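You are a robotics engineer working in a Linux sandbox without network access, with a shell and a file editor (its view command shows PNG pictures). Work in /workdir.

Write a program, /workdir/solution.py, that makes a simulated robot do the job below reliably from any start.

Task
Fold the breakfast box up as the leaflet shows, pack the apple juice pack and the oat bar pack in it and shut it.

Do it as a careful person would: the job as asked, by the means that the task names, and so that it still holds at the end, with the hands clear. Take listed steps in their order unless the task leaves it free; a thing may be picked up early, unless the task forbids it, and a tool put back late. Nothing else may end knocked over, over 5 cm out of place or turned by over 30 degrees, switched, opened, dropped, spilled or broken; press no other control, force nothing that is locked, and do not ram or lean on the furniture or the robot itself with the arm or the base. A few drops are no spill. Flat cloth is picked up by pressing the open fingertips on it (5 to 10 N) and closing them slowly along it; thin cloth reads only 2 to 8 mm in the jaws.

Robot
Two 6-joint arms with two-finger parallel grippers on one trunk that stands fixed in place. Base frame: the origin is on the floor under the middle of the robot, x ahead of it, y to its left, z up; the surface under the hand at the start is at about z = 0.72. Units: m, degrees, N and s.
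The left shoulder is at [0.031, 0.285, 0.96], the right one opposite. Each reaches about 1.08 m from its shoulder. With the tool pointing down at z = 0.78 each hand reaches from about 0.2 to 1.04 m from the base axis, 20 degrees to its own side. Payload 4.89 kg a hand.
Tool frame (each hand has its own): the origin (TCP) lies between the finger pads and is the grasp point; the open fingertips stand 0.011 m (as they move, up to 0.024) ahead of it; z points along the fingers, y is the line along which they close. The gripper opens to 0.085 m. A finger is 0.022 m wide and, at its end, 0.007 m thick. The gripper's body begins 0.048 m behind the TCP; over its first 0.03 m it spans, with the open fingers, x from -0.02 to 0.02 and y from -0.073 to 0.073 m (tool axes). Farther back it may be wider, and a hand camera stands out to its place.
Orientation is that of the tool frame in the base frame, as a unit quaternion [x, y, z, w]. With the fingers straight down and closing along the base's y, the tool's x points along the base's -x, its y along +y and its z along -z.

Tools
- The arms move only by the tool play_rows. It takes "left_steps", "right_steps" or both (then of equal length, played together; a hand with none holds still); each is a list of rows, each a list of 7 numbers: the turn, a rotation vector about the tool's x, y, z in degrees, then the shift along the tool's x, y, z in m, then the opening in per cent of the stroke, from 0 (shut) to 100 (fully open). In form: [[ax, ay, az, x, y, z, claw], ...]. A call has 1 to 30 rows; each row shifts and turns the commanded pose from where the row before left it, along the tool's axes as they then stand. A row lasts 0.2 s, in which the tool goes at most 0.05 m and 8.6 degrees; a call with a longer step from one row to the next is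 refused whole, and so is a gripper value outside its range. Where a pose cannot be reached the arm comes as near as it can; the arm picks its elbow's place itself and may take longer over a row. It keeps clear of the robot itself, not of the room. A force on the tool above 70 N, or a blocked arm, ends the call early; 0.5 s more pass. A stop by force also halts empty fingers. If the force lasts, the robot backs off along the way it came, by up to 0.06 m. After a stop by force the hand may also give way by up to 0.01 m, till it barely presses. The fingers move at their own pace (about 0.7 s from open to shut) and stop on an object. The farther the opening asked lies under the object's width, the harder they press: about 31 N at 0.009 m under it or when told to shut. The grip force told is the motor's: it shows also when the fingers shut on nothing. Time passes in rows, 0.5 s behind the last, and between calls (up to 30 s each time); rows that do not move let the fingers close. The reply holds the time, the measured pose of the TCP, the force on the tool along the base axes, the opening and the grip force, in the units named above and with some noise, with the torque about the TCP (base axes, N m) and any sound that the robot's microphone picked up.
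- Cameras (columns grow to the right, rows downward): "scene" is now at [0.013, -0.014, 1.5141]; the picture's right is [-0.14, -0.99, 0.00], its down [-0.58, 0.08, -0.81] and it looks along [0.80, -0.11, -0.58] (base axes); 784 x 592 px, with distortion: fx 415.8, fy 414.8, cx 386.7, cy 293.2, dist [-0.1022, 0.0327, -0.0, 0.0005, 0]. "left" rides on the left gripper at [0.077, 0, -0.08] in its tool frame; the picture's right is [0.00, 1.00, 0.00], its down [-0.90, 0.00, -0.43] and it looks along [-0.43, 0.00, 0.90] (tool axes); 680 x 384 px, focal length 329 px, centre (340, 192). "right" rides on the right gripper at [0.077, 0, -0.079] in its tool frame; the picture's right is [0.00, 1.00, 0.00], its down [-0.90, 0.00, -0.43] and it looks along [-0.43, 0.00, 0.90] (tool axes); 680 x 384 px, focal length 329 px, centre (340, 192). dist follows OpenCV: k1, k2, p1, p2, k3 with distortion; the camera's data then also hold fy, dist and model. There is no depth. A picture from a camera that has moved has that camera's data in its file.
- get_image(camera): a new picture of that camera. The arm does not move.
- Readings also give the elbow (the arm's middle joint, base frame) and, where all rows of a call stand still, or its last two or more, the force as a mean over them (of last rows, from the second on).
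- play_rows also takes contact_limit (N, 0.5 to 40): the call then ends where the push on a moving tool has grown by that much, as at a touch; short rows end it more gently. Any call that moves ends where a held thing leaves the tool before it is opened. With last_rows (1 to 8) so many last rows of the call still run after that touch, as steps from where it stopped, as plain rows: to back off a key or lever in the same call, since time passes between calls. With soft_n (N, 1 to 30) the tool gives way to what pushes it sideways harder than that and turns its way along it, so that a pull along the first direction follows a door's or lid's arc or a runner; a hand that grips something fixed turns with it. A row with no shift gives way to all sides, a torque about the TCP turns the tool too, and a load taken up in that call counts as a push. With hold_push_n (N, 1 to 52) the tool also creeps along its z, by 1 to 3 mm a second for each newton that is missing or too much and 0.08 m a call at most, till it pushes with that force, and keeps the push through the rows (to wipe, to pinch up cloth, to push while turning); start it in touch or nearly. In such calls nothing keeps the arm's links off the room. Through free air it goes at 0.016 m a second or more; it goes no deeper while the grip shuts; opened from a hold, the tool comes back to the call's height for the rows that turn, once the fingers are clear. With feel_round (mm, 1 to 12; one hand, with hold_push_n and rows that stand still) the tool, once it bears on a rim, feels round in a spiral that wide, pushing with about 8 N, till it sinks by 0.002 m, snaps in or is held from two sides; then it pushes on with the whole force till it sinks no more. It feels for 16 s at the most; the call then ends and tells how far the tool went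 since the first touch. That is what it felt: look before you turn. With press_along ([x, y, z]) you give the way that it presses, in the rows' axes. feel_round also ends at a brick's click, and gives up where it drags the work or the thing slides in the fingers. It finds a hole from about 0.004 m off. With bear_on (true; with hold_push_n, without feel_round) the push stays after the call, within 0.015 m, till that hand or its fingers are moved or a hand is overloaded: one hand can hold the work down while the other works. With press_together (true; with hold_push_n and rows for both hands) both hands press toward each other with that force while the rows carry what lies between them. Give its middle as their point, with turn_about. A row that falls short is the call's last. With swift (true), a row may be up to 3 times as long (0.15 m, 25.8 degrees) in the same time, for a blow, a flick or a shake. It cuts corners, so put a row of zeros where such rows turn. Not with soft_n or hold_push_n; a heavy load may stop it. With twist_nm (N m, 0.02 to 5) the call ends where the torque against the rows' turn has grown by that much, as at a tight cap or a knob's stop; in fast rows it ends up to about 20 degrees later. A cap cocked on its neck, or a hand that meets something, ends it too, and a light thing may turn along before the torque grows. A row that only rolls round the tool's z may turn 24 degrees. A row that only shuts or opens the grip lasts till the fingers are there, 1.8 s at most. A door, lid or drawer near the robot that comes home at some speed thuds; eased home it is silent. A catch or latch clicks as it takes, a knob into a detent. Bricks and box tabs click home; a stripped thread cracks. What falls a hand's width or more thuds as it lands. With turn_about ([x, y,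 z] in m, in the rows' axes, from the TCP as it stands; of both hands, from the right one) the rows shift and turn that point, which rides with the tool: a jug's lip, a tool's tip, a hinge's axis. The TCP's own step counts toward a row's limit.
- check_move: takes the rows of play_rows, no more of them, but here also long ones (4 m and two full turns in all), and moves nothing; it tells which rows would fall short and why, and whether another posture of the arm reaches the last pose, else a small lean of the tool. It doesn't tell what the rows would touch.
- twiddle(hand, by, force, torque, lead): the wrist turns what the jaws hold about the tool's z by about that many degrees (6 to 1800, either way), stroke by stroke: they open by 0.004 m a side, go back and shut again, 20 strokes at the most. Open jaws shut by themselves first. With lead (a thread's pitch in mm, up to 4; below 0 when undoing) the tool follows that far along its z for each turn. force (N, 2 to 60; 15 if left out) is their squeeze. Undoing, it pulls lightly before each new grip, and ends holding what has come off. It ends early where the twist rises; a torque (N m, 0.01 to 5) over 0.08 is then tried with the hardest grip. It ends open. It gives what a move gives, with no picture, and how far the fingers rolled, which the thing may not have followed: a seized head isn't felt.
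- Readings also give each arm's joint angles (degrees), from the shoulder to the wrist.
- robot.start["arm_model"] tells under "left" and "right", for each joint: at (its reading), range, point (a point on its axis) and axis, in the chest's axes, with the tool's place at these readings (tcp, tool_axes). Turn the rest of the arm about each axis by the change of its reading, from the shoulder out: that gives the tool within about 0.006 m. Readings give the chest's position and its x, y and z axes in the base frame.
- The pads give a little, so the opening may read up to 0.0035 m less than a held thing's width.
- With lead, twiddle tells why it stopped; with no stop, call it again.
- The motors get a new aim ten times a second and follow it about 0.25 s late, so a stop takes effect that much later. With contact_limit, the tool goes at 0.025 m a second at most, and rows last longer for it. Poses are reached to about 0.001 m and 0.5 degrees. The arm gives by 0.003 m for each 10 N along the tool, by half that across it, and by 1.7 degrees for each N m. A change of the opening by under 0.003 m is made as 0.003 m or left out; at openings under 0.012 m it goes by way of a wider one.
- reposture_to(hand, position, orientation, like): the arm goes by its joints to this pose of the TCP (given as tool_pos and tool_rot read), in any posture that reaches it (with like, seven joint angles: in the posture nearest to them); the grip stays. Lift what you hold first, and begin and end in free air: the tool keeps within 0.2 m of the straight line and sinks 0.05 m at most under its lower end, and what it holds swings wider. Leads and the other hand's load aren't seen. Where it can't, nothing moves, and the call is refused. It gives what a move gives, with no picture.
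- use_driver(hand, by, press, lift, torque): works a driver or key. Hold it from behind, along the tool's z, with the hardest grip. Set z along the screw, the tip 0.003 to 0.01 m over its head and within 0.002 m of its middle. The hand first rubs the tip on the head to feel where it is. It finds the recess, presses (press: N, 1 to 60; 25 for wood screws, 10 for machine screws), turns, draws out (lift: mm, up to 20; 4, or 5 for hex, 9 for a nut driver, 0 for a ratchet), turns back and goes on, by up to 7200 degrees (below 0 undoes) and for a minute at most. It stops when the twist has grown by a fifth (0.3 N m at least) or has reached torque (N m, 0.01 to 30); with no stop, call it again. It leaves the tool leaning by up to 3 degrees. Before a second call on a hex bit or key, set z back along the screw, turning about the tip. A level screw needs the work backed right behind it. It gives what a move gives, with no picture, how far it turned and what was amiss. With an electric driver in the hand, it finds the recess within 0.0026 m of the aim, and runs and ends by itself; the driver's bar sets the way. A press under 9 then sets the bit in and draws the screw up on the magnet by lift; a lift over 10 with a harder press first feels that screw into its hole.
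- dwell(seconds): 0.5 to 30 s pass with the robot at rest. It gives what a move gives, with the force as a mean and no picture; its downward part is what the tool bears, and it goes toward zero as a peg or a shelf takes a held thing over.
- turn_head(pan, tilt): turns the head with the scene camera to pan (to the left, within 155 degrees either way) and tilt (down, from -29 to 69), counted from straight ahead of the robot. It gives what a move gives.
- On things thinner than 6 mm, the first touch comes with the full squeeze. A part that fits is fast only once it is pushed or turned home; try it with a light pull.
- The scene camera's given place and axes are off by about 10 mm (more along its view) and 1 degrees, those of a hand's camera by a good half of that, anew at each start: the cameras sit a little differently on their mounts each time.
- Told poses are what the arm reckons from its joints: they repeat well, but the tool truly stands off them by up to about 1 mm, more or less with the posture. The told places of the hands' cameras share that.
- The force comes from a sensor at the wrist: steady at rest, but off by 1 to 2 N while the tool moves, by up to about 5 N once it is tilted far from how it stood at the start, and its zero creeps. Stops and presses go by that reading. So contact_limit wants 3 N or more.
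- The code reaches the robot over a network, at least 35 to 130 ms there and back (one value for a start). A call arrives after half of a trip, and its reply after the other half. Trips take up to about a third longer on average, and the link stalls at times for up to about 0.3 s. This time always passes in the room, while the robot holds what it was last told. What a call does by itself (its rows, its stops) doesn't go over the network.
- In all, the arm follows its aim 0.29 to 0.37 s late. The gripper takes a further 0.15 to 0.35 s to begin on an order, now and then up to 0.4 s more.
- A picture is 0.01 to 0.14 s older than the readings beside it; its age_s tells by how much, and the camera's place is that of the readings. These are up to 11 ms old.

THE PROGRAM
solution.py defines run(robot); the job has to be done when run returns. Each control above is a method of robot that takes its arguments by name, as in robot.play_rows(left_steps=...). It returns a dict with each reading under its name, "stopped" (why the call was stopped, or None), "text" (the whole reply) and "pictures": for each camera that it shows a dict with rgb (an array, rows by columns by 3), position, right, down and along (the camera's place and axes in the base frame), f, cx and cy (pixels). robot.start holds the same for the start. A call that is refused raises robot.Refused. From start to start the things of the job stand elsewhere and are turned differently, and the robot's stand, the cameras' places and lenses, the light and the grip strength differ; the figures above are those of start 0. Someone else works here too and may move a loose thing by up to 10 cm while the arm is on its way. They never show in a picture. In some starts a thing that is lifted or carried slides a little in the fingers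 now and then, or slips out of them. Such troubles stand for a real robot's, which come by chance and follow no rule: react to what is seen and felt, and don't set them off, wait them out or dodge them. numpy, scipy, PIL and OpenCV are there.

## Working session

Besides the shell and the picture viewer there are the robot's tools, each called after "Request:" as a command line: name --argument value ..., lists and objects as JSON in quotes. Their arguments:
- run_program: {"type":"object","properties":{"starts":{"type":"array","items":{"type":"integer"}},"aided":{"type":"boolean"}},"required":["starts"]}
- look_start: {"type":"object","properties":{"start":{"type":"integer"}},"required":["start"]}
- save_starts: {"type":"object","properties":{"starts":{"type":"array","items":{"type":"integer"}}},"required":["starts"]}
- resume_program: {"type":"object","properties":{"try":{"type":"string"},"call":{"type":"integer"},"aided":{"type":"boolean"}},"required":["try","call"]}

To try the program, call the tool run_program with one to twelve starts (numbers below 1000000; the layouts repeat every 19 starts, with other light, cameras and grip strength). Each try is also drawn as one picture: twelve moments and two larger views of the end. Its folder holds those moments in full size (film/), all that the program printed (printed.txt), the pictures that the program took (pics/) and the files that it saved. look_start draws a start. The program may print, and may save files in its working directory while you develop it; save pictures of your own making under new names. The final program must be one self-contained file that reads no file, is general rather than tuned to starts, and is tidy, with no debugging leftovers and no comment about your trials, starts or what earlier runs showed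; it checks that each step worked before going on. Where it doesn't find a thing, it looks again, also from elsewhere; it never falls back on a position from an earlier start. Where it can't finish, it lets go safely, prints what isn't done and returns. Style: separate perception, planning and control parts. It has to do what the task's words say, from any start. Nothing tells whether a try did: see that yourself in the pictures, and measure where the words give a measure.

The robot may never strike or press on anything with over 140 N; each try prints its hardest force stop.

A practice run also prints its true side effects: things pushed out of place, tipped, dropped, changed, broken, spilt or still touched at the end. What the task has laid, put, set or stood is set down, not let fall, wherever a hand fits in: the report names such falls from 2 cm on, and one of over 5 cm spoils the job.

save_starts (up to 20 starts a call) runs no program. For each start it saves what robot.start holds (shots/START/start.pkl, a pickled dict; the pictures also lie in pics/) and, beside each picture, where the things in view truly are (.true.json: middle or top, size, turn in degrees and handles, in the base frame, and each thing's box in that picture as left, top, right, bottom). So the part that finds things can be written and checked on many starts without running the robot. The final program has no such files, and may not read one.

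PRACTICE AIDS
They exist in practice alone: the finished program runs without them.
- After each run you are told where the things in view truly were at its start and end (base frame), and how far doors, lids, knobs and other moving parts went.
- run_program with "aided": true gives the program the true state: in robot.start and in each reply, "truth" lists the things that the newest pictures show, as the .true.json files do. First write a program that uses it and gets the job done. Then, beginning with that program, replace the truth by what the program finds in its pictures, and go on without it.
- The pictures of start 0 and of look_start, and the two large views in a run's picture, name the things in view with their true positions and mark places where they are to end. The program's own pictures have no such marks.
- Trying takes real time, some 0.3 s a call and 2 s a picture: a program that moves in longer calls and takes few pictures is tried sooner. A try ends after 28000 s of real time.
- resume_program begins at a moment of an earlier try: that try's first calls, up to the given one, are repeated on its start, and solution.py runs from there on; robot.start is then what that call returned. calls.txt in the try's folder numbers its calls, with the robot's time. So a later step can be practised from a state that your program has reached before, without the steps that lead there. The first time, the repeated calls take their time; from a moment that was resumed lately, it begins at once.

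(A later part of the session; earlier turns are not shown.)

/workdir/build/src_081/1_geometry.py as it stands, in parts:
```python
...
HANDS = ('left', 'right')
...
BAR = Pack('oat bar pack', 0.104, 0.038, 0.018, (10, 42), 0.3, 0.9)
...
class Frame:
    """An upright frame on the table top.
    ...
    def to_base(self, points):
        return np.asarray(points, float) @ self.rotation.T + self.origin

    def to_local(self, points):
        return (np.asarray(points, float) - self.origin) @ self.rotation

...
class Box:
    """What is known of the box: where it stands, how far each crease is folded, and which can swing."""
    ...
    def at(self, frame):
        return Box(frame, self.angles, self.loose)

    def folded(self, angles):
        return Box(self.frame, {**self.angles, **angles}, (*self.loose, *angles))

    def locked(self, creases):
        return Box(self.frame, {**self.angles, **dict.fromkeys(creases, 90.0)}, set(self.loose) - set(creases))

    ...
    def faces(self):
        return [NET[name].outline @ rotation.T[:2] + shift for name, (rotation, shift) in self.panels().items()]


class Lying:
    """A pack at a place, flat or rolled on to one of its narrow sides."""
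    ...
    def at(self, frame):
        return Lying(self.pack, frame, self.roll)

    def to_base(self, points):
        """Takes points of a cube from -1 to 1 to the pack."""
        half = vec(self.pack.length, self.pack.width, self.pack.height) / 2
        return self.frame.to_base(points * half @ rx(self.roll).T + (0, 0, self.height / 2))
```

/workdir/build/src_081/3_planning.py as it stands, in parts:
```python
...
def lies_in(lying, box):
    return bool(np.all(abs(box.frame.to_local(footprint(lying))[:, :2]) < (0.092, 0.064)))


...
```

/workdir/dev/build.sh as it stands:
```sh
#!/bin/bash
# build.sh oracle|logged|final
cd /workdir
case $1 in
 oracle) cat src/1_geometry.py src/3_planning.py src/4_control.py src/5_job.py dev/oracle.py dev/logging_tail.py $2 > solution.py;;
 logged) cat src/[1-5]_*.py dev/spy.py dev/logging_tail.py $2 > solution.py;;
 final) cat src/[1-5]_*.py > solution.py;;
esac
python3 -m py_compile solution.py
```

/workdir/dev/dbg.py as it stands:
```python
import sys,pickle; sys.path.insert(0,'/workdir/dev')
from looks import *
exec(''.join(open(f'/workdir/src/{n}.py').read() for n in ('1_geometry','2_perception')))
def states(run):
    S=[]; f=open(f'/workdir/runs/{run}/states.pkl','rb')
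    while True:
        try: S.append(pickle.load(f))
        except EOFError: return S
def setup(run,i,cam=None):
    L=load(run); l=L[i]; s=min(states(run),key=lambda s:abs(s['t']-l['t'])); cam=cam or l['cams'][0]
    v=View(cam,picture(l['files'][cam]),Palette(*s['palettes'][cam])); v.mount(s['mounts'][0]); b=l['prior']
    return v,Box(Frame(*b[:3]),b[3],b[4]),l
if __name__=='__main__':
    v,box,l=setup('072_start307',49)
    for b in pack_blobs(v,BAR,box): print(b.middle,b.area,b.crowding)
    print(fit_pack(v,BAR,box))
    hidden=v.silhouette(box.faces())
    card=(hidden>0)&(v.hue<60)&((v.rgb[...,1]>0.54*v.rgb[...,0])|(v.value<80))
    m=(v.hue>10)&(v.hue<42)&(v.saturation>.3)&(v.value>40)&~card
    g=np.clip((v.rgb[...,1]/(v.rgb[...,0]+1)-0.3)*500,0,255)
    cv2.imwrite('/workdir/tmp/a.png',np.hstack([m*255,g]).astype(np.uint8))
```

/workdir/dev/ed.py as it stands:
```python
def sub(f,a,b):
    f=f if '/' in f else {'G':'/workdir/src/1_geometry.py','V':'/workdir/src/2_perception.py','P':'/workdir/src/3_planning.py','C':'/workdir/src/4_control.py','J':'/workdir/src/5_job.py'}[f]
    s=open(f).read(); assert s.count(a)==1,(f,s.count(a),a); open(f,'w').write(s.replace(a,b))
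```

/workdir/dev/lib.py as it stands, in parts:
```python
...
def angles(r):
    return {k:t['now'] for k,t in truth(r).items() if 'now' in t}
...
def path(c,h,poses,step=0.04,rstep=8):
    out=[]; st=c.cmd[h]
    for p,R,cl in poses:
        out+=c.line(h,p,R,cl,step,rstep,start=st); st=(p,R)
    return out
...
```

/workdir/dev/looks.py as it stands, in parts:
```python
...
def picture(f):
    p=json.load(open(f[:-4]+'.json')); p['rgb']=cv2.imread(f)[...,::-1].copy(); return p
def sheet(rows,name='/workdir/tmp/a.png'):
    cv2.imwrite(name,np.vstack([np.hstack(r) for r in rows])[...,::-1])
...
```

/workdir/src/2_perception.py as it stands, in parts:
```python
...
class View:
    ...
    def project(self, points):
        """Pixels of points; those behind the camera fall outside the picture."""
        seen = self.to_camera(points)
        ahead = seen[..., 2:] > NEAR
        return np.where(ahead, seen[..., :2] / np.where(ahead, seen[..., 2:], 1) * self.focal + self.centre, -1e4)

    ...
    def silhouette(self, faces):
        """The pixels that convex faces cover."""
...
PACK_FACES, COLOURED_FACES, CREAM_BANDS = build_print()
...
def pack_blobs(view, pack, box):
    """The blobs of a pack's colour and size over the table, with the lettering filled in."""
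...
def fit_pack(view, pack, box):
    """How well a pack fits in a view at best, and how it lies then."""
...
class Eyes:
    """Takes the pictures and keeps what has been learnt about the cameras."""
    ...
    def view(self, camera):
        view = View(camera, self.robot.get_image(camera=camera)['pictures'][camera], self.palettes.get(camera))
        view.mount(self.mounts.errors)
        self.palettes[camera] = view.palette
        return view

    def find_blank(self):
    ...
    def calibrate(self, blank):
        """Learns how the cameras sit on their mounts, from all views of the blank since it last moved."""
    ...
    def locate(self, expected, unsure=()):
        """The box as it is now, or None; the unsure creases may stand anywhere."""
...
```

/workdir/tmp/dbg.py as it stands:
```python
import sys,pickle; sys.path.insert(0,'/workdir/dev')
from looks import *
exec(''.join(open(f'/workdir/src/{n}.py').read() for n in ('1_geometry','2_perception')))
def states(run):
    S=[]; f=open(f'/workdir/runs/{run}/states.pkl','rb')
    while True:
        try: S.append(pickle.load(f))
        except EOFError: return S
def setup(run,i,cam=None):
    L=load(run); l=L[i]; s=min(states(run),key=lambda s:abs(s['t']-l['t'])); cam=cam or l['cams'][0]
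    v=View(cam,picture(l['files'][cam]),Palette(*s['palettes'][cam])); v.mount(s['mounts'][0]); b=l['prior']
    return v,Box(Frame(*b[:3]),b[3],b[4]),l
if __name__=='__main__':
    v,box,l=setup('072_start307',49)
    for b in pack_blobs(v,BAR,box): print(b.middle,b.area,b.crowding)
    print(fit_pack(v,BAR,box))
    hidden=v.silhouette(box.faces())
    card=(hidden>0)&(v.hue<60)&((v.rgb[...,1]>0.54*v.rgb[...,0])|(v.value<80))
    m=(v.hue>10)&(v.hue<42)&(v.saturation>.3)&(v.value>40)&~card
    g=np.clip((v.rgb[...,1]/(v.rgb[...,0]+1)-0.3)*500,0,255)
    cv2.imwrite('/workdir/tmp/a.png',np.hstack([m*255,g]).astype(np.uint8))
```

```bash
cd /workdir/dev && cat > rep4088.py <<'E'
import sys; sys.path.insert(0,'/workdir/dev')
from looks import *
exec(''.join(open(f'/workdir/src/{n}.py').read() for n in ('1_geometry','2_perception','3_planning')))
R='/workdir/runs/081_start4088/pics/'
fs=sorted(f for f in glob.glob(R+'*.png') if not os.path.basename(f).startswith('000'))
class Fake:
    def __init__(s,fs): s.fs=list(fs)
    def turn_head(s,**k): pass
    def get_image(s,camera):
        f=s.fs.pop(0); assert camera in f,(camera,f); return {'pictures':{camera:picture(f)}}
rob=Fake(fs); eyes=Eyes(rob)
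box=eyes.find_blank()
print([os.path.basename(f) for f in rob.fs[:14]])
while 'scene' in rob.fs[0] and 'left' in rob.fs[1]: box=eyes.calibrate(box)
print(box.frame.x,box.frame.y,box.frame.yaw)
parts=['front wall','back wall']+[f'{h} {p}' for h in HANDS for p in ('outer wall','wall top','inner wall','front ear','back ear')]
box=Box(Frame(0.586,-0.001,-90)).locked(parts).folded({'lid':-33})
rob.fs=[R+n+'.png' for n in ('408_scene','409_left','410_right')]
b=eyes.locate(box,['lid']); print(b.frame.x,b.frame.y,b.frame.yaw,b.angles['lid'])
box=box.at(b.frame)
def V(n):
    rob.fs=[R+n+'.png']; return eyes.view(n.split('_')[1])
if __name__=='__main__':
  for n in ['396_right','411_right','420_scene','423_left','424_right','429_left','430_right']:
    v=V(n); q,l=fit_pack(v,BAR,box)
    print(n,round(q,3),l and (box.frame.to_local(l.frame.origin).round(4),round(l.frame.yaw-box.frame.yaw),l.roll,lies_in(l,box)),[(b.area,round(b.crowding,2)) for b in pack_blobs(v,BAR,box)])
E
python3 rep4088.py; sed -n 1,58p ../src/1_geometry.py | grep -n "BAR\|JUICE\|Pack"
```

```text
['005_scene.png', '006_left.png', '007_right.png', '009_scene.png', '010_left.png', '011_right.png', '013_scene.png', '014_left.png', '015_right.png', '016_left.png', '017_right.png', '019_scene.png', '020_scene.png', '021_scene.png']
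0.6251008114954851 0.13591447552228475 -88.08807532014217
0.5850573969804819 -0.0010086480226326167 -90.38255999839038 -36.13588082832708
396_right 0.929 (array([-0.0017, -0.0143,  0.    ]), 179, 0, True) [(np.int64(2998), np.float64(0.0))]
411_right 0.918 (array([0.0001, 0.0426, 0.    ]), 183, 0, False) [(np.int64(2834), np.float64(0.0))]
420_scene 0.0 None []
423_left 0.596 (array([0.0268, 0.0437, 0.    ]), 180, 0, True) [(np.int64(1473), np.float64(0.0))]
424_right 0.59 (array([0.0363, 0.0452, 0.    ]), 188, 0, False) [(np.int64(1395), np.float64(0.0))]
429_left 0.644 (array([0.0202, 0.0436, 0.    ]), 173, 0, False) [(np.int64(1514), np.float64(0.0))]
430_right 0.646 (array([0.0143, 0.0448, 0.    ]), 180, 0, False) [(np.int64(5663), np.float64(0.27)), (np.int64(1495), np.float64(0.0))]
41:Pack = namedtuple('Pack', 'name length width height hues saturation grip_force')
43:BAR = Pack('oat bar pack', 0.104, 0.038, 0.018, (10, 42), 0.3, 0.9)
44:JUICE = Pack('apple juice pack', 0.088, 0.047, 0.032, (75, 119), 0.17, 2.0)
```

```bash
cd /workdir/dev && python3 - <<'E'
from rep4088 import *
true=Lying(BAR,Frame(*box.frame.to_base((0.001,0.040,0))[:2],box.frame.yaw+180))
rows=[]
for n in ['411_right','420_scene','424_right','430_right']:
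    v=V(n); 
    top=v.silhouette([true.to_base(COLOURED_FACES[3:4])[0]*1]); top=cv2.erode(top,np.ones((3,3)))>0
    hid=v.silhouette(box.faces())>0; allb=cv2.dilate(v.silhouette(list(true.to_base(PACK_FACES))),np.ones((9,9)))>0
    near=cv2.dilate(allb.astype(np.uint8),np.ones((31,31)))>0
    c=hid&~allb&near; c2=hid&~allb
    g=v.rgb[...,1]/(v.rgb[...,0]+1e-3)
    P=lambda a:np.percentile(a,[2,10,50,90,98]).round(2)
    print(n,'bar g',P(g[top]),'hue',P(v.hue[top]),'sat',P(v.saturation[top]),'val',P(v.value[top]))
    print('   card g',P(g[c]),'hue',P(v.hue[c]),'sat',P(v.saturation[c]),'val',P(v.value[c]))
    print('   all  g',P(g[c2]),'hue',P(v.hue[c2]),'sat',P(v.saturation[c2]),'val',P(v.value[c2]))
    px=v.project(true.frame.origin).astype(int); w=30 if 'scene' in n else 110
    def crop(a):
        a=np.pad(a,[(200,200),(200,200)]+[(0,0)]*(a.ndim-2)); a=a[200+px[1]-w*2//3:200+px[1]+w*2//3,200+px[0]-w:200+px[0]+w]
        a=np.clip(a,0,255).astype(np.uint8); a=np.dstack([a]*3) if a.ndim==2 else a
        return cv2.resize(a,(360,240),interpolation=cv2.INTER_NEAREST)
    orange=((g<0.56)|(v.saturation>0.74))&(v.value>80)
    rows.append([crop(v.rgb),crop(orange*255.),crop((g-0.4)*600),crop((v.hue-15)*10)])
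sheet(rows)
E
```

```text
['005_scene.png', '006_left.png', '007_right.png', '009_scene.png', '010_left.png', '011_right.png', '013_scene.png', '014_left.png', '015_right.png', '016_left.png', '017_right.png', '019_scene.png', '020_scene.png', '021_scene.png']
0.6251008114954851 0.13591447552228475 -88.08807532014217
0.5850573969804819 -0.0010086480226326167 -90.38255999839038 -36.13588082832708
411_right bar g [0.42 0.44 0.55 0.91 0.95] hue [21.48 22.74 24.74 36.   40.16] sat [0.15 0.19 0.76 0.93 0.93] val [109.94 136.4  181.67 221.88 228.06]
   card g [0.65 0.67 0.7  0.72 0.75] hue [24.92 26.1  28.01 29.48 30.92] sat [0.51 0.53 0.57 0.6  0.61] val [ 31.46  45.93  79.88 121.17 145.57]
   all  g [0.61 0.66 0.76 0.84 1.  ] hue [ 20.54  25.9   29.93  32.85 262.57] sat [0.03 0.28 0.5  0.62 0.71] val [ 22.57  33.46 109.7  177.46 192.98]
420_scene bar g [0.43 0.45 0.64 0.81 0.87] hue [21.3  22.51 24.66 27.78 30.74] sat [0.27 0.36 0.62 0.91 0.92] val [100.05 132.82 168.83 206.19 224.6 ]
   card g [0.66 0.69 0.76 0.8  0.82] hue [26.21 27.73 30.65 32.37 33.07] sat [0.38 0.42 0.51 0.58 0.65] val [ 40.99  65.12 135.35 182.59 210.59]
   all  g [0.69 0.73 0.8  0.82 0.88] hue [27.12 29.06 31.31 32.96 33.81] sat [0.25 0.39 0.43 0.53 0.59] val [ 55.71 101.76 171.84 206.84 217.26]
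424_right bar g [0.43 0.45 0.59 0.87 0.92] hue [22.12 22.92 25.05 30.52 35.58] sat [0.17 0.26 0.7  0.92 0.93] val [108.23 130.55 184.45 223.92 236.17]
   card g [0.6  0.66 0.72 0.78 0.8 ] hue [25.97 27.19 29.21 31.03 31.86] sat [0.41 0.44 0.54 0.61 0.74] val [ 20.13  52.64  77.96 179.41 200.17]
   all  g [0.64 0.67 0.8  0.83 0.87] hue [25.82 27.43 30.93 32.57 36.39] sat [0.29 0.38 0.42 0.61 0.68] val [ 27.6   49.99 174.38 203.39 217.83]
430_right bar g [0.43 0.45 0.57 0.9  0.94] hue [19.87 21.55 23.9  27.88 37.55] sat [0.14 0.2  0.71 0.9  0.92] val [114.81 148.   206.65 250.53 259.41]
   card g [0.66 0.68 0.72 0.79 0.82] hue [26.04 26.99 28.59 31.08 32.29] sat [0.39 0.42 0.53 0.59 0.61] val [ 37.33  58.98  97.56 204.03 223.2 ]
   all  g [0.61 0.67 0.81 0.97 1.03] hue [ 24.83  27.05  31.34 105.98 252.59] sat [0.03 0.09 0.4  0.61 0.7 ] val [ 24.81  37.3  196.92 237.18 245.84]
```

View /workdir/tmp/a.png

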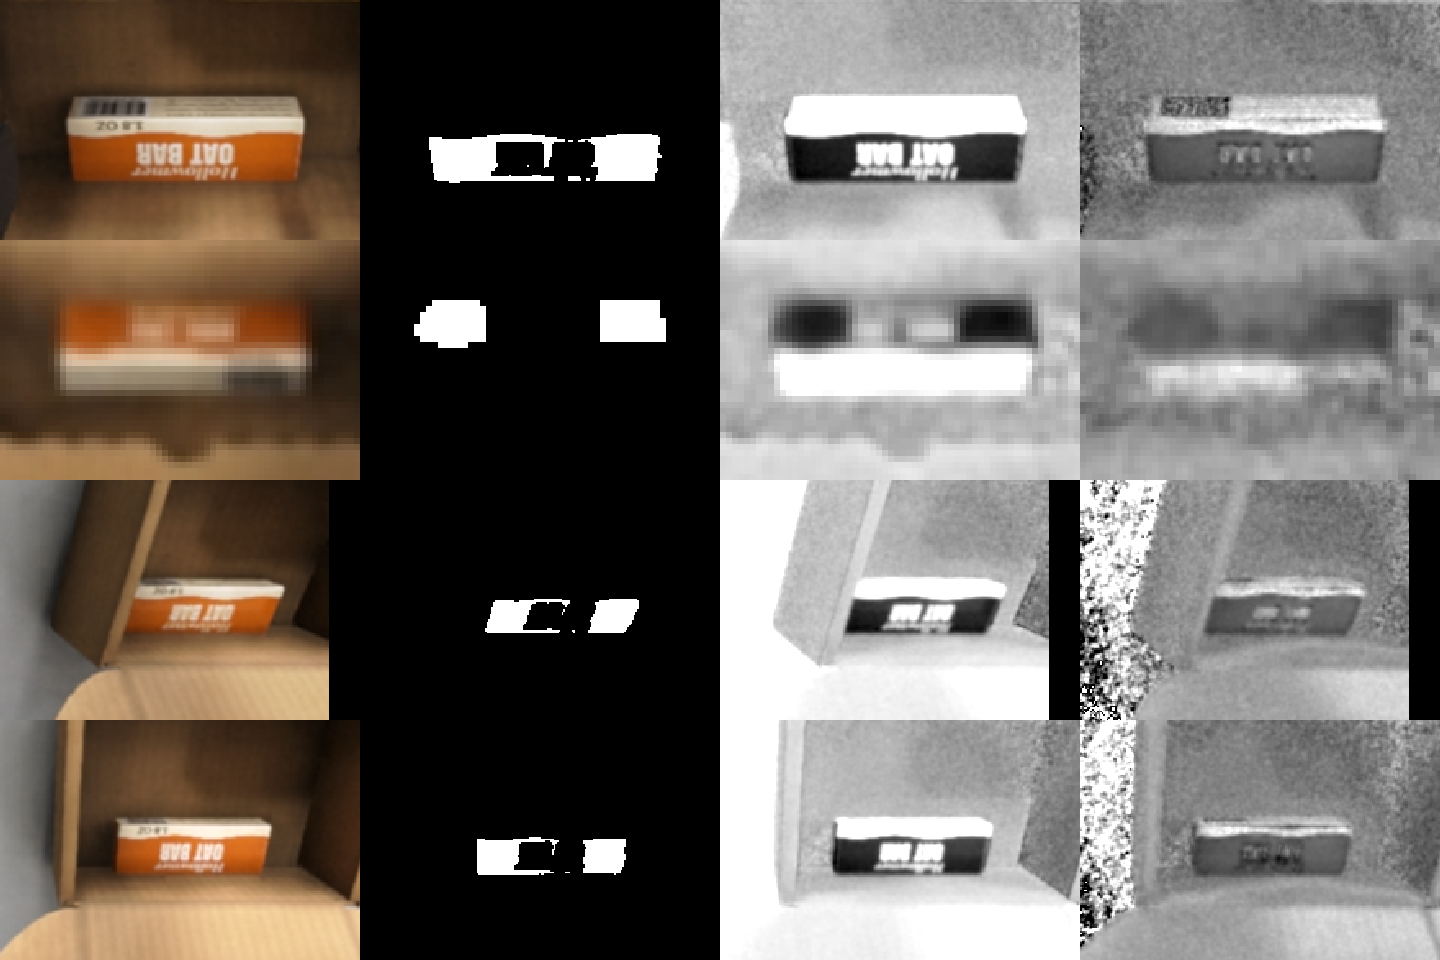

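```bash
cd /workdir/dev && python3 ev_all_packs.py "07[5-9]*" > ../tmp/ev_before.txt; tail -60 ../tmp/ev_before.txt; python3 - <<'E'
from ed import sub
sub('V','''def pack_blobs(view, pack, box):
    """The blobs of a pack's colour and size over the table, with the lettering filled in."""
''','''def bridged(mask, radius):
    """A mask without its specks, and with the gaps filled that a disc of this radius does not enter."""
    solid = cv2.morphologyEx(mask, cv2.MORPH_OPEN, np.ones((3, 3)))
    grown = cv2.distanceTransform(1 - solid, cv2.DIST_L2, 5) < radius
    return cv2.distanceTransform(np.pad(grown, 1).astype(np.uint8), cv2.DIST_L2, 5)[1:-1, 1:-1] > radius


def pack_blobs(view, pack, box):
    """The blobs of a pack's colour and size over the table, with the lettering filled in."""
''')
sub('V','''            & (view.value > 40) & ~card).astype(np.uint8)
''','''            & (view.value > 40) & ~card).astype(np.uint8)
    mask |= bridged(mask & cv2.erode(hidden, kernel), 0.06 * metre)     # lettering passes for card in the box
''')
sub('P','''[:, :2]) < (0.092, 0.064)))''','''[:, :2]) < (0.1, 0.072)))''')
E
python3 rep4088.py
```

```text
075_start310 42 ['right'] IN 0.96 3.4 0
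075_start310 45 ['right'] IN 0.0 99 None
075_start310 46 ['scene'] IN 0.62 30.6 0
075_start310 47 ['left', 'right'] IN 0.9 11.1 0
075_start311 43 ['right'] IN 0.96 4.5 0
075_start311 46 ['right'] IN 0.0 99 None
075_start311 47 ['scene'] IN 0.0 99 None
075_start311 48 ['left', 'right'] IN 0.85 4.5 0
075_start312 43 ['right'] IN 0.96 7.9 0
075_start313 5 ['scene']  0.91 9.8 0
075_start313 40 ['scene']  0.91 9.9 0
075_start313 50 ['right'] IN 0.95 0.7 0
075_start313 53 ['right'] IN 0.0 99 None
075_start313 54 ['scene'] IN 0.61 29.3 0
075_start313 55 ['left', 'right'] IN 0.87 5.2 0
075_start314 53 ['right'] IN 0.96 0.8 0
075_start314 56 ['right'] IN 0.0 99 None
075_start314 57 ['scene'] IN 0.0 99 None
075_start314 58 ['left', 'right'] IN 0.9 8.4 0
075_start315 51 ['right'] IN 0.96 1.7 0
075_start315 54 ['right'] IN 0.0 99 None
075_start315 55 ['scene'] IN 0.0 99 None
075_start315 56 ['left', 'right'] IN 0.89 0.9 0
075_start316 50 ['right'] IN 0.97 1.0 0
075_start316 53 ['right'] IN 0.0 99 None
075_start316 54 ['scene'] IN 0.0 99 None
075_start316 55 ['left', 'right'] IN 0.87 9.5 0
075_start324 55 ['right'] IN 0.95 7.1 0
075_start324 58 ['right'] IN 0.0 99 None
075_start324 59 ['scene'] IN 0.0 99 None
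075_start324 60 ['left', 'right'] IN 0.86 4.7 0
078_start317 43 ['right'] IN 0.95 8.7 0
078_start317 46 ['right'] IN 0.96 2.6 0
078_start318 5 ['scene']  0.83 11.8 0
078_start318 33 ['scene']  0.82 11.7 0
078_start318 43 ['right'] IN 0.96 3.4 0
078_start318 46 ['right'] IN 0.94 2.4 0
078_start320 5 ['scene']  0.87 9.8 0
078_start321 42 ['right'] IN 0.96 3.5 0
078_start321 45 ['right'] IN 0.96 1.2 0
078_start322 43 ['right'] IN 0.96 8.4 0
078_start322 46 ['right'] IN 0.93 8.3 0
079_start319 43 ['right'] IN 0.95 2.7 0
079_start319 46 ['right'] IN 0.94 3.0 0
079_start320 5 ['scene']  0.86 12.3 0
079_start320 41 ['scene']  0.87 10.9 0
079_start320 51 ['right'] IN 0.97 2.2 0
079_start320 54 ['right'] IN 0.95 3.3 0
079_start333 51 ['right'] IN 0.96 1.7 0
079_start333 54 ['right'] IN 0.94 3.4 0
079_start341 44 ['right'] IN 0.93 7.3 0
079_start341 47 ['right'] IN 0.93 1.0 0
079_start344 41 ['right'] IN 0.96 2.0 0
079_start344 44 ['right'] IN 0.95 2.8 0
079_start350 43 ['right'] IN 0.96 6.9 0
079_start350 46 ['right'] IN 0.94 3.6 0
181 [0.   0.   0.98]
['005_scene.png', '006_left.png', '007_right.png', '009_scene.png', '010_left.png', '011_right.png', '013_scene.png', '014_left.png', '015_right.png', '016_left.png', '017_right.png', '019_scene.png', '020_scene.png', '021_scene.png']
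0.6251008114954851 0.13591447552228475 -88.08807532014217
0.5850573969804819 -0.0010086480226326167 -90.38255999839038 -36.13588082832708
396_right 0.929 (array([-0.0019, -0.0132,  0.    ]), 182, 0, True) [(np.int64(2995), np.float64(0.0))]
411_right 0.92 (array([0.0001, 0.0437, 0.    ]), 184, 0, True) [(np.int64(2850), np.float64(0.0))]
420_scene 0.883 (array([-0.0008,  0.0464,  0.    ]), 182, 0, True) [(np.int64(2631), np.float64(0.0))]
423_left 0.846 (array([0.0095, 0.0416, 0.    ]), 182, 0, True) [(np.int64(2717), np.float64(0.0))]
424_right 0.846 (array([-0.0021,  0.0436,  0.    ]), 183, 0, True) [(np.int64(2685), np.float64(0.0))]
429_left 0.909 (array([0.0033, 0.0428, 0.    ]), 180, 0, True) [(np.int64(2870), np.float64(0.0))]
430_right 0.9 (array([-0.0031,  0.044 ,  0.    ]), 180, 0, True) [(np.int64(5663), np.float64(0.27)), (np.int64(2745), np.float64(0.0))]
```

```bash
cd /workdir/dev && python3 ev_all_packs.py "07[5-9]*" > ../tmp/ev_after.txt; diff ../tmp/ev_before.txt ../tmp/ev_after.txt | grep '^>' | head -70; tail -1 ../tmp/ev_after.txt
```

```text
> 075_start310 42 ['right'] IN 0.96 2.4 0
> 075_start310 45 ['right'] IN 0.95 2.8 0
> 075_start310 46 ['scene'] IN 0.96 4.6 0
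> 075_start310 47 ['left', 'right'] IN 0.89 9.4 0
> 075_start311 43 ['right'] IN 0.96 4.6 0
> 075_start311 46 ['right'] IN 0.94 3.3 0
> 075_start311 47 ['scene'] IN 0.9 4.3 0
> 075_start311 48 ['left', 'right'] IN 0.9 5.5 0
> 075_start312 43 ['right'] IN 0.96 9.0 0
> 075_start313 50 ['right'] IN 0.97 1.4 0
> 075_start313 53 ['right'] IN 0.92 3.7 0
> 075_start313 54 ['scene'] IN 0.9 4.9 0
> 075_start313 55 ['left', 'right'] IN 0.87 0.8 0
> 075_start314 53 ['right'] IN 0.96 2.1 0
> 075_start314 56 ['right'] IN 0.95 1.3 0
> 075_start314 57 ['scene'] IN 0.95 5.2 0
> 075_start314 58 ['left', 'right'] IN 0.89 5.1 0
> 075_start315 51 ['right'] IN 0.96 0.7 0
> 075_start315 54 ['right'] IN 0.93 2.2 0
> 075_start315 55 ['scene'] IN 0.91 5.2 0
> 075_start315 56 ['left', 'right'] IN 0.89 12.2 0
> 075_start316 50 ['right'] IN 0.97 6.5 0
> 075_start316 53 ['right'] IN 0.95 2.6 0
> 075_start316 54 ['scene'] IN 0.93 3.2 0
> 075_start316 55 ['left', 'right'] IN 0.88 11.6 0
> 075_start324 55 ['right'] IN 0.95 6.9 0
> 075_start324 58 ['right'] IN 0.92 3.1 0
> 075_start324 59 ['scene'] IN 0.83 5.5 0
> 075_start324 60 ['left', 'right'] IN 0.86 6.1 0
> 078_start317 43 ['right'] IN 0.95 4.4 0
> 078_start317 46 ['right'] IN 0.95 3.0 0
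> 078_start318 43 ['right'] IN 0.96 2.7 0
> 078_start321 42 ['right'] IN 0.98 2.2 0
> 078_start322 43 ['right'] IN 0.96 3.1 0
> 079_start319 43 ['right'] IN 0.95 8.2 0
> 079_start319 46 ['right'] IN 0.95 2.9 0
> 079_start320 51 ['right'] IN 0.96 2.7 0
> 079_start320 54 ['right'] IN 0.95 3.2 0
> 079_start333 51 ['right'] IN 0.96 2.0 0
> 079_start333 54 ['right'] IN 0.94 3.1 0
> 079_start341 44 ['right'] IN 0.94 8.1 0
> 079_start341 47 ['right'] IN 0.94 2.2 0
> 079_start344 41 ['right'] IN 0.97 5.8 0
> 079_start344 44 ['right'] IN 0.94 2.8 0
> 079_start350 43 ['right'] IN 0.97 2.4 0
> 079_start350 46 ['right'] IN 0.95 2.0 0
> 181 [0.82 0.87 0.98]
181 [0.82 0.87 0.98]
```

```bash
cd /workdir/dev && grep -c " 0\.[0-6][0-9]* [0-9.]* [A-Za-z0-9-]*$" ../tmp/ev_before.txt; sed 's/BAR/JUICE/g' ev_all_packs.py > ev_juice.py && python3 ev_juice.py "07[5-9]*" | tail -50; cd /workdir && bash dev/build.sh final && md5sum solution.py && cp solution.py build/final_082.py && cp -r src build/src_082 && awk 'length>120' solution.py | wc -l; python3 -c "
for l in [12,13,14,15,16,17,18,3,0,5,8,10]: print(l+19*(400+37*l),end=', ')"
```

```text
14
075_start310 58 ['left'] IN 0.95 4.5 0
075_start311 59 ['left'] IN 0.95 7.9 0
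075_start312 54 ['left'] IN 0.83 12.0 0
075_start313 66 ['left'] IN 0.96 2.3 0
075_start314 76 ['left'] IN 0.97 3.3 0
075_start315 67 ['left']  0.0 99 None
075_start315 79 ['left'] IN 0.96 3.7 0
075_start316 66 ['left'] IN 0.96 3.8 0
075_start324 71 ['left'] IN 0.95 3.7 0
078_start317 57 ['left'] IN 0.96 3.4 0
078_start318 57 ['left'] IN 0.96 3.5 0
078_start321 56 ['left'] IN 0.95 6.1 0
078_start322 61 ['left'] IN 0.96 1.7 0
079_start319 57 ['left'] IN 0.96 2.5 0
079_start320 65 ['left'] IN 0.97 2.7 0
079_start333 65 ['left'] IN 0.96 1.9 0
079_start341 58 ['left'] IN 0.96 8.7 0
079_start344 55 ['left'] IN 0.94 1.8 0
079_start350 61 ['left'] IN 0.96 1.8 0
175 [0.   0.91 1.01]
01c7a9d10d7a29770688b33d70baa3f1  solution.py
0
16048, 16752, 17456, 18160, 18864, 19568, 20272, 9712, 7600, 11120, 13232, 14640, 
```

Request:
run_program --starts '[4088]' --aided false

```text
start 4088: the program ran to its end; ended at 775 s after 536 calls; force stops 0; side effects: none; picture: runs/082_start4088/film.png
truly, at the start (base frame, m): breakfast box middle [0.626, 0.136, 0.721], turned -88.0 degrees; apple juice pack middle [0.742, 0.36, 0.736], turned 171.0 degrees; breakfast box inside top [0.63, 0.136, 0.723], turned -88.0 degrees; oat bar pack middle [0.782, -0.174, 0.729], turned -166.0 degrees; breakfast box left wall top middle [0.621, 0.302, 0.721], turned to 0.0 degrees (shut 90.0, open 0.0); breakfast box left inner wall middle [0.62, 0.339, 0.721], turned to 0.0 degrees (shut 90.0, open 0.0); breakfast box left outer wall middle [0.623, 0.264, 0.721], turned to -0.0 degrees (shut 90.0, open 0.0); breakfast box left front ear middle [0.531, 0.249, 0.721], turned to -0.0 degrees (shut 90.0, open 0.0); breakfast box left back ear middle [0.715, 0.255,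 0.721], turned to 0.0 degrees (shut 90.0, open 0.0); breakfast box right inner wall middle [0.633, -0.067, 0.721], turned to 0.0 degrees (shut 90.0, open 0.0); breakfast box right wall top middle [0.632, -0.03, 0.721], turned to 0.0 degrees (shut 90.0, open 0.0); breakfast box right front ear middle [0.538, 0.017, 0.721], turned to -0.0 degrees (shut 90.0, open 0.0); breakfast box right outer wall middle [0.63, 0.008, 0.721], turned to -0.0 degrees (shut 90.0, open 0.0); breakfast box front wall middle [0.533, 0.133, 0.721], turned to 0.0 degrees (shut 90.0, open 0.0); breakfast box back wall middle [0.72, 0.139, 0.721], turned to -0.0 degrees (shut 90.0, open 0.0); breakfast box left lid wing middle [0.809, 0.249, 0.721], turned to 0.0 degrees (shut 90.0, open 0.0)
truly, at the end (base frame, m): hopper lid middle [0.585, 0.55, 0.733], turned -80.0 degrees; green hopper middle [0.69, 0.565, 0.767], turned -83.0 degrees; breakfast box right wall top middle [0.584, -0.094, 0.79], turned to 93.4 degrees (shut 90.0, open 0.0); breakfast box left wall top middle [0.584, 0.086, 0.79], turned to 93.6 degrees (shut 90.0, open 0.0); breakfast box right outer wall middle [0.584, -0.098, 0.756], turned to 89.6 degrees (shut 90.0, open 0.0); breakfast box right inner wall middle [0.584, -0.09, 0.756], turned to 86.0 degrees (shut 90.0, open 0.0); breakfast box right lid wing middle [0.585, -0.086, 0.762], turned to 90.9 degrees (shut 90.0, open 0.0); breakfast box left outer wall middle [0.584, 0.09, 0.756], turned to 89.6 degrees (shut 90.0, open 0.0); paddle wheel middle [0.581, 0.653, 0.738], turned 8.0 degrees; breakfast box left inner wall middle [0.584, 0.082, 0.756], turned to 85.8 degrees (shut 90.0, open 0.0); breakfast box left lid wing middle [0.585, 0.078, 0.762], turned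 to 90.6 degrees (shut 90.0, open 0.0); chute middle [0.68, 0.67, 0.762], turned -85.0 degrees; breakfast box lid middle [0.584, -0.004, 0.788], turned to 91.2 degrees (shut 90.0, open 0.0); breakfast box front wall middle [0.525, -0.004, 0.756], turned to 89.3 degrees (shut 90.0, open 0.0); breakfast box tuck flap middle [0.528, -0.004, 0.755], turned to 88.4 degrees (shut 90.0, open 0.0)
truly, parts that move: breakfast box left wall top turns from 90 (shut) to 0 (open) degrees: 0 at the start, 0 to 99.2 on the way, 93.6 at the end; breakfast box left inner wall turns from 90 (shut) to 0 (open) degrees: 0 at the start, 0 to 109.5 on the way, 85.8 at the end; breakfast box left outer wall turns from 90 (shut) to 0 (open) degrees: -0 at the start, -0 to 90.3 on the way, 89.6 at the end; breakfast box left front ear turns from 90 (shut) to 0 (open) degrees: -0 at the start, -69.1 to 152.8 on the way, 89.5 at the end; breakfast box left back ear turns from 90 (shut) to 0 (open) degrees: 0 at the start, -71.8 to 148.6 on the way, 89.5 at the end; breakfast box right inner wall turns from 90 (shut) to 0 (open) degrees: 0 at the start, 0 to 109.3 on the way, 86 at the end; breakfast box right wall top turns from 90 (shut) to 0 (open) degrees: 0 at the start, 0 to 98.7 on the way, 93.4 at the end; breakfast box right front ear turns from 90 (shut) to 0 (open) degrees: -0 at the start, -69.1 to 153.9 on the way, 89.5 at the end
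The box is folded, packed and shut.
```

Request:
run_program --starts '[16048,16752,17456,18160,18864,19568,20272,9712,7600,11120,13232,14640]' --aided false

```text
start 16048: the program ran to its end; ended at 659 s after 475 calls; force stops 0; side effects: none; picture: runs/083_start16048/film.png
truly, at the start (base frame, m): breakfast box middle [0.563, -0.037, 0.721], turned -101.0 degrees; apple juice pack middle [0.744, 0.159, 0.736], turned 26.0 degrees; breakfast box inside top [0.567, -0.037, 0.723], turned -101.0 degrees; oat bar pack middle [0.686, -0.304, 0.729], turned -50.0 degrees; breakfast box left wall top middle [0.595, 0.126, 0.721], turned to 0.0 degrees (shut 90.0, open 0.0); breakfast box left inner wall middle [0.602, 0.163, 0.721], turned to 0.0 degrees (shut 90.0, open 0.0); breakfast box left front ear middle [0.495, 0.095, 0.721], turned to -0.0 degrees (shut 90.0, open 0.0); breakfast box left outer wall middle [0.588, 0.089, 0.721], turned to -0.0 degrees (shut 90.0, open 0.0); breakfast box right inner wall middle [0.524, -0.236, 0.721], turned to 0.0 degrees (shut 90.0, open 0.0); breakfast box right wall top middle [0.531, -0.199, 0.721], turned to 0.0 degrees (shut 90.0, open 0.0); breakfast box right back ear middle [0.631, -0.169, 0.721], turned to 0.0 degrees (shut 90.0, open 0.0); breakfast box right outer wall middle [0.539, -0.162, 0.721], turned to -0.0 degrees (shut 90.0, open 0.0); breakfast box right lid wing middle [0.725, -0.178, 0.721], turned to 0.0 degrees (shut 90.0, open 0.0); breakfast box left back ear middle [0.676, 0.06, 0.721], turned to 0.0 degrees (shut 90.0, open 0.0); breakfast box front wall middle [0.472, -0.019, 0.721], turned to 0.0 degrees (shut 90.0, open 0.0); breakfast box right front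 ear middle [0.45, -0.133, 0.721], turned to -0.0 degrees (shut 90.0, open 0.0)
truly, at the end (base frame, m): hopper lid middle [0.535, 0.4, 0.733], turned -80.0 degrees; green hopper middle [0.64, 0.415, 0.767], turned -83.0 degrees; paddle wheel middle [0.531, 0.503, 0.738], turned 8.0 degrees; chute middle [0.63, 0.52, 0.762], turned -85.0 degrees; breakfast box right wall top middle [0.558, -0.095, 0.79], turned to 91.2 degrees (shut 90.0, open 0.0); breakfast box left wall top middle [0.555, 0.086, 0.79], turned to 92.1 degrees (shut 90.0, open 0.0); breakfast box right outer wall middle [0.558, -0.098, 0.756], turned to 89.6 degrees (shut 90.0, open 0.0); breakfast box right inner wall middle [0.558, -0.091, 0.756], turned to 88.2 degrees (shut 90.0, open 0.0); breakfast box right lid wing middle [0.559, -0.086, 0.763], turned to 90.6 degrees (shut 90.0, open 0.0); breakfast box left outer wall middle [0.555, 0.089, 0.756], turned to 89.6 degrees (shut 90.0, open 0.0); breakfast box left lid wing middle [0.557, 0.078, 0.763], turned to 89.4 degrees (shut 90.0, open 0.0); breakfast box left inner wall middle [0.555, 0.082, 0.756], turned to 87.3 degrees (shut 90.0, open 0.0); breakfast box lid middle [0.557, -0.004, 0.788], turned to 91.1 degrees (shut 90.0, open 0.0); breakfast box front wall middle [0.497, -0.005, 0.756], turned to 89.3 degrees (shut 90.0, open 0.0); breakfast box tuck flap middle [0.5, -0.005, 0.755], turned to 88.5 degrees (shut 90.0, open 0.0)
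truly, parts that move: breakfast box left wall top turns from 90 (shut) to 0 (open) degrees: 0 at the start, 0 to 99.2 on the way, 92.1 at the end; breakfast box left inner wall turns from 90 (shut) to 0 (open) degrees: 0 at the start, 0 to 100 on the way, 87.3 at the end; breakfast box left front ear turns from 90 (shut) to 0 (open) degrees: -0 at the start, -70 to 151.4 on the way, 89.5 at the end; breakfast box left outer wall turns from 90 (shut) to 0 (open) degrees: -0 at the start, -0 to 90.3 on the way, 89.6 at the end; breakfast box right inner wall turns from 90 (shut) to 0 (open) degrees: 0 at the start, 0 to 110.1 on the way, 88.2 at the end; breakfast box right wall top turns from 90 (shut) to 0 (open) degrees: 0 at the start, 0 to 98.9 on the way, 91.2 at the end; breakfast box right back ear turns from 90 (shut) to 0 (open) degrees: 0 at the start, -65.1 to 148.2 on the way, 89.5 at the end; breakfast box right outer wall turns from 90 (shut) to 0 (open) degrees: -0 at the start, -0 to 90.4 on the way, 89.6 at the end
The box is folded, packed and shut.

start 16752: the program ran to its end; ended at 625 s after 434 calls; force stops 0; side effects: none; picture: runs/083_start16752/film.png
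truly, at the start (base frame, m): breakfast box middle [0.674, 0.076, 0.721], turned -56.0 degrees; apple juice pack middle [0.911, 0.388, 0.736], turned 95.0 degrees; breakfast box inside top [0.677, 0.078, 0.723], turned -56.0 degrees; oat bar pack middle [0.933, -0.168, 0.729], turned 74.0 degrees; green hopper middle [0.74, 0.565, 0.767], turned -83.0 degrees; hopper lid middle [0.635, 0.55, 0.733], turned -80.0 degrees; breakfast box right front ear middle [0.661, -0.072, 0.721], turned to -0.0 degrees (shut 90.0, open 0.0); breakfast box right inner wall middle [0.786, -0.093, 0.721], turned to 0.0 degrees (shut 90.0, open 0.0); breakfast box right wall top middle [0.765, -0.062, 0.721], turned to 0.0 degrees (shut 90.0, open 0.0); breakfast box right outer wall middle [0.744, -0.03, 0.721], turned to -0.0 degrees (shut 90.0, open 0.0); breakfast box left lid wing middle [0.769, 0.269, 0.721], turned to 0.0 degrees (shut 90.0, open 0.0); chute middle [0.73, 0.67, 0.762], turned -85.0 degrees; paddle wheel middle [0.631, 0.653, 0.738], turned 8.0 degrees; breakfast box left back ear middle [0.686, 0.224, 0.721], turned to 0.0 degrees (shut 90.0, open 0.0); breakfast box left inner wall middle [0.561, 0.245, 0.721], turned to 0.0 degrees (shut 90.0, open 0.0); breakfast box left wall top middle [0.582, 0.214, 0.721], turned to 0.0 degrees (shut 90.0, open 0.0)
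truly, at the end (base frame, m): hopper lid middle [0.635, 0.55, 0.733], turned -80.0 degrees; breakfast box right wall top middle [0.64, -0.093, 0.79], turned to 93.7 degrees (shut 90.0, open 0.0); breakfast box left wall top middle [0.638, 0.088, 0.79], turned to 93.6 degrees (shut 90.0, open 0.0); breakfast box right front ear middle [0.607, -0.093, 0.755], turned to 89.5 degrees (shut 90.0, open 0.0); green hopper middle [0.74, 0.565, 0.767], turned -83.0 degrees; breakfast box right outer wall middle [0.64, -0.096, 0.756], turned to 89.6 degrees (shut 90.0, open 0.0); paddle wheel middle [0.631, 0.653, 0.738], turned 8.0 degrees; breakfast box left outer wall middle [0.638, 0.091, 0.756], turned to 89.6 degrees (shut 90.0, open 0.0); breakfast box right lid wing middle [0.641, -0.084, 0.762], turned to 90.0 degrees (shut 90.0, open 0.0); breakfast box right inner wall middle [0.64, -0.089, 0.756], turned to 85.7 degrees (shut 90.0, open 0.0); breakfast box left inner wall middle [0.638, 0.084, 0.756], turned to 85.8 degrees (shut 90.0, open 0.0); breakfast box left lid wing middle [0.639, 0.079, 0.762], turned to 91.8 degrees (shut 90.0, open 0.0)
truly, parts that move: breakfast box right front ear turns from 90 (shut) to 0 (open) degrees: -0 at the start, -68.2 to 151.4 on the way, 89.5 at the end; breakfast box right inner wall turns from 90 (shut) to 0 (open) degrees: 0 at the start, 0 to 108.6 on the way, 85.7 at the end; breakfast box right wall top turns from 90 (shut) to 0 (open) degrees: 0 at the start, 0 to 99.1 on the way, 93.7 at the end; breakfast box right outer wall turns from 90 (shut) to 0 (open) degrees: -0 at the start, -0 to 90.3 on the way, 89.6 at the end; breakfast box left lid wing turns from 90 (shut) to 0 (open) degrees: 0 at the start,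 0 to 157.1 on the way, 91.8 at the end; breakfast box left back ear turns from 90 (shut) to 0 (open) degrees: 0 at the start, -70 to 150.7 on the way, 89.5 at the end; breakfast box left inner wall turns from 90 (shut) to 0 (open) degrees: 0 at the start, 0 to 115.3 on the way, 85.8 at the end; breakfast box left wall top turns from 90 (shut) to 0 (open) degrees: 0 at the start, 0 to 94.8 on the way, 93.6 at the end
The box is folded, packed and shut.

start 17456: the program ran to its end; ended at 631 s after 420 calls; force stops 0; side effects: none; picture: runs/083_start17456/film.png
truly, at the start (base frame, m): breakfast box middle [0.656, -0.115, 0.721], turned -54.0 degrees; apple juice pack middle [0.775, 0.315, 0.736], turned -174.0 degrees; breakfast box inside top [0.659, -0.113, 0.723], turned -54.0 degrees; oat bar pack middle [0.853, -0.394, 0.729], turned -92.0 degrees; breakfast box left inner wall middle [0.536, 0.049, 0.721], turned to 0.0 degrees (shut 90.0, open 0.0); breakfast box left back ear middle [0.662, 0.033, 0.721], turned to 0.0 degrees (shut 90.0, open 0.0); breakfast box left wall top middle [0.558, 0.019, 0.721], turned to 0.0 degrees (shut 90.0, open 0.0); breakfast box left lid wing middle [0.742, 0.081, 0.721], turned to 0.0 degrees (shut 90.0, open 0.0); breakfast box left outer wall middle [0.58, -0.012, 0.721], turned to -0.0 degrees (shut 90.0, open 0.0); breakfast box right front ear middle [0.649, -0.264, 0.721], turned to -0.0 degrees (shut 90.0, open 0.0); green hopper middle [0.64, 0.415, 0.767], turned -83.0 degrees; hopper lid middle [0.535, 0.4, 0.733], turned -80.0 degrees; breakfast box left front ear middle [0.513, -0.075, 0.721], turned to -0.0 degrees (shut 90.0, open 0.0); breakfast box back wall middle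 [0.731, -0.06, 0.721], turned to -0.0 degrees (shut 90.0, open 0.0); breakfast box lid middle [0.806, -0.006, 0.721], turned to -0.0 degrees (shut 90.0, open 0.0); breakfast box right inner wall middle [0.775, -0.28, 0.721], turned to 0.0 degrees (shut 90.0, open 0.0)
truly, at the end (base frame, m): hopper lid middle [0.535, 0.4, 0.733], turned -80.0 degrees; green hopper middle [0.64, 0.415, 0.767], turned -83.0 degrees; paddle wheel middle [0.531, 0.503, 0.738], turned 8.0 degrees; chute middle [0.63, 0.52, 0.762], turned -85.0 degrees; breakfast box right wall top middle [0.549, -0.092, 0.79], turned to 91.6 degrees (shut 90.0, open 0.0); breakfast box left wall top middle [0.554, 0.089, 0.79], turned to 93.4 degrees (shut 90.0, open 0.0); breakfast box right outer wall middle [0.549, -0.095, 0.756], turned to 89.6 degrees (shut 90.0, open 0.0); breakfast box left outer wall middle [0.554, 0.092, 0.756], turned to 89.6 degrees (shut 90.0, open 0.0); breakfast box right lid wing middle [0.55, -0.084, 0.762], turned to 89.8 degrees (shut 90.0, open 0.0); breakfast box right inner wall middle [0.549, -0.088, 0.756], turned to 87.8 degrees (shut 90.0, open 0.0); breakfast box left inner wall middle [0.554, 0.085, 0.756], turned to 86.0 degrees (shut 90.0, open 0.0); breakfast box left lid wing middle [0.555, 0.08, 0.762], turned to 91.1 degrees (shut 90.0, open 0.0); breakfast box lid middle [0.552, -0.002, 0.788], turned to 91.2 degrees (shut 90.0, open 0.0); breakfast box front wall middle [0.492, 0.0, 0.756], turned to 89.3 degrees (shut 90.0, open 0.0); breakfast box tuck flap middle [0.495, 0.0, 0.755], turned to 88.4 degrees (shut 90.0, open 0.0)
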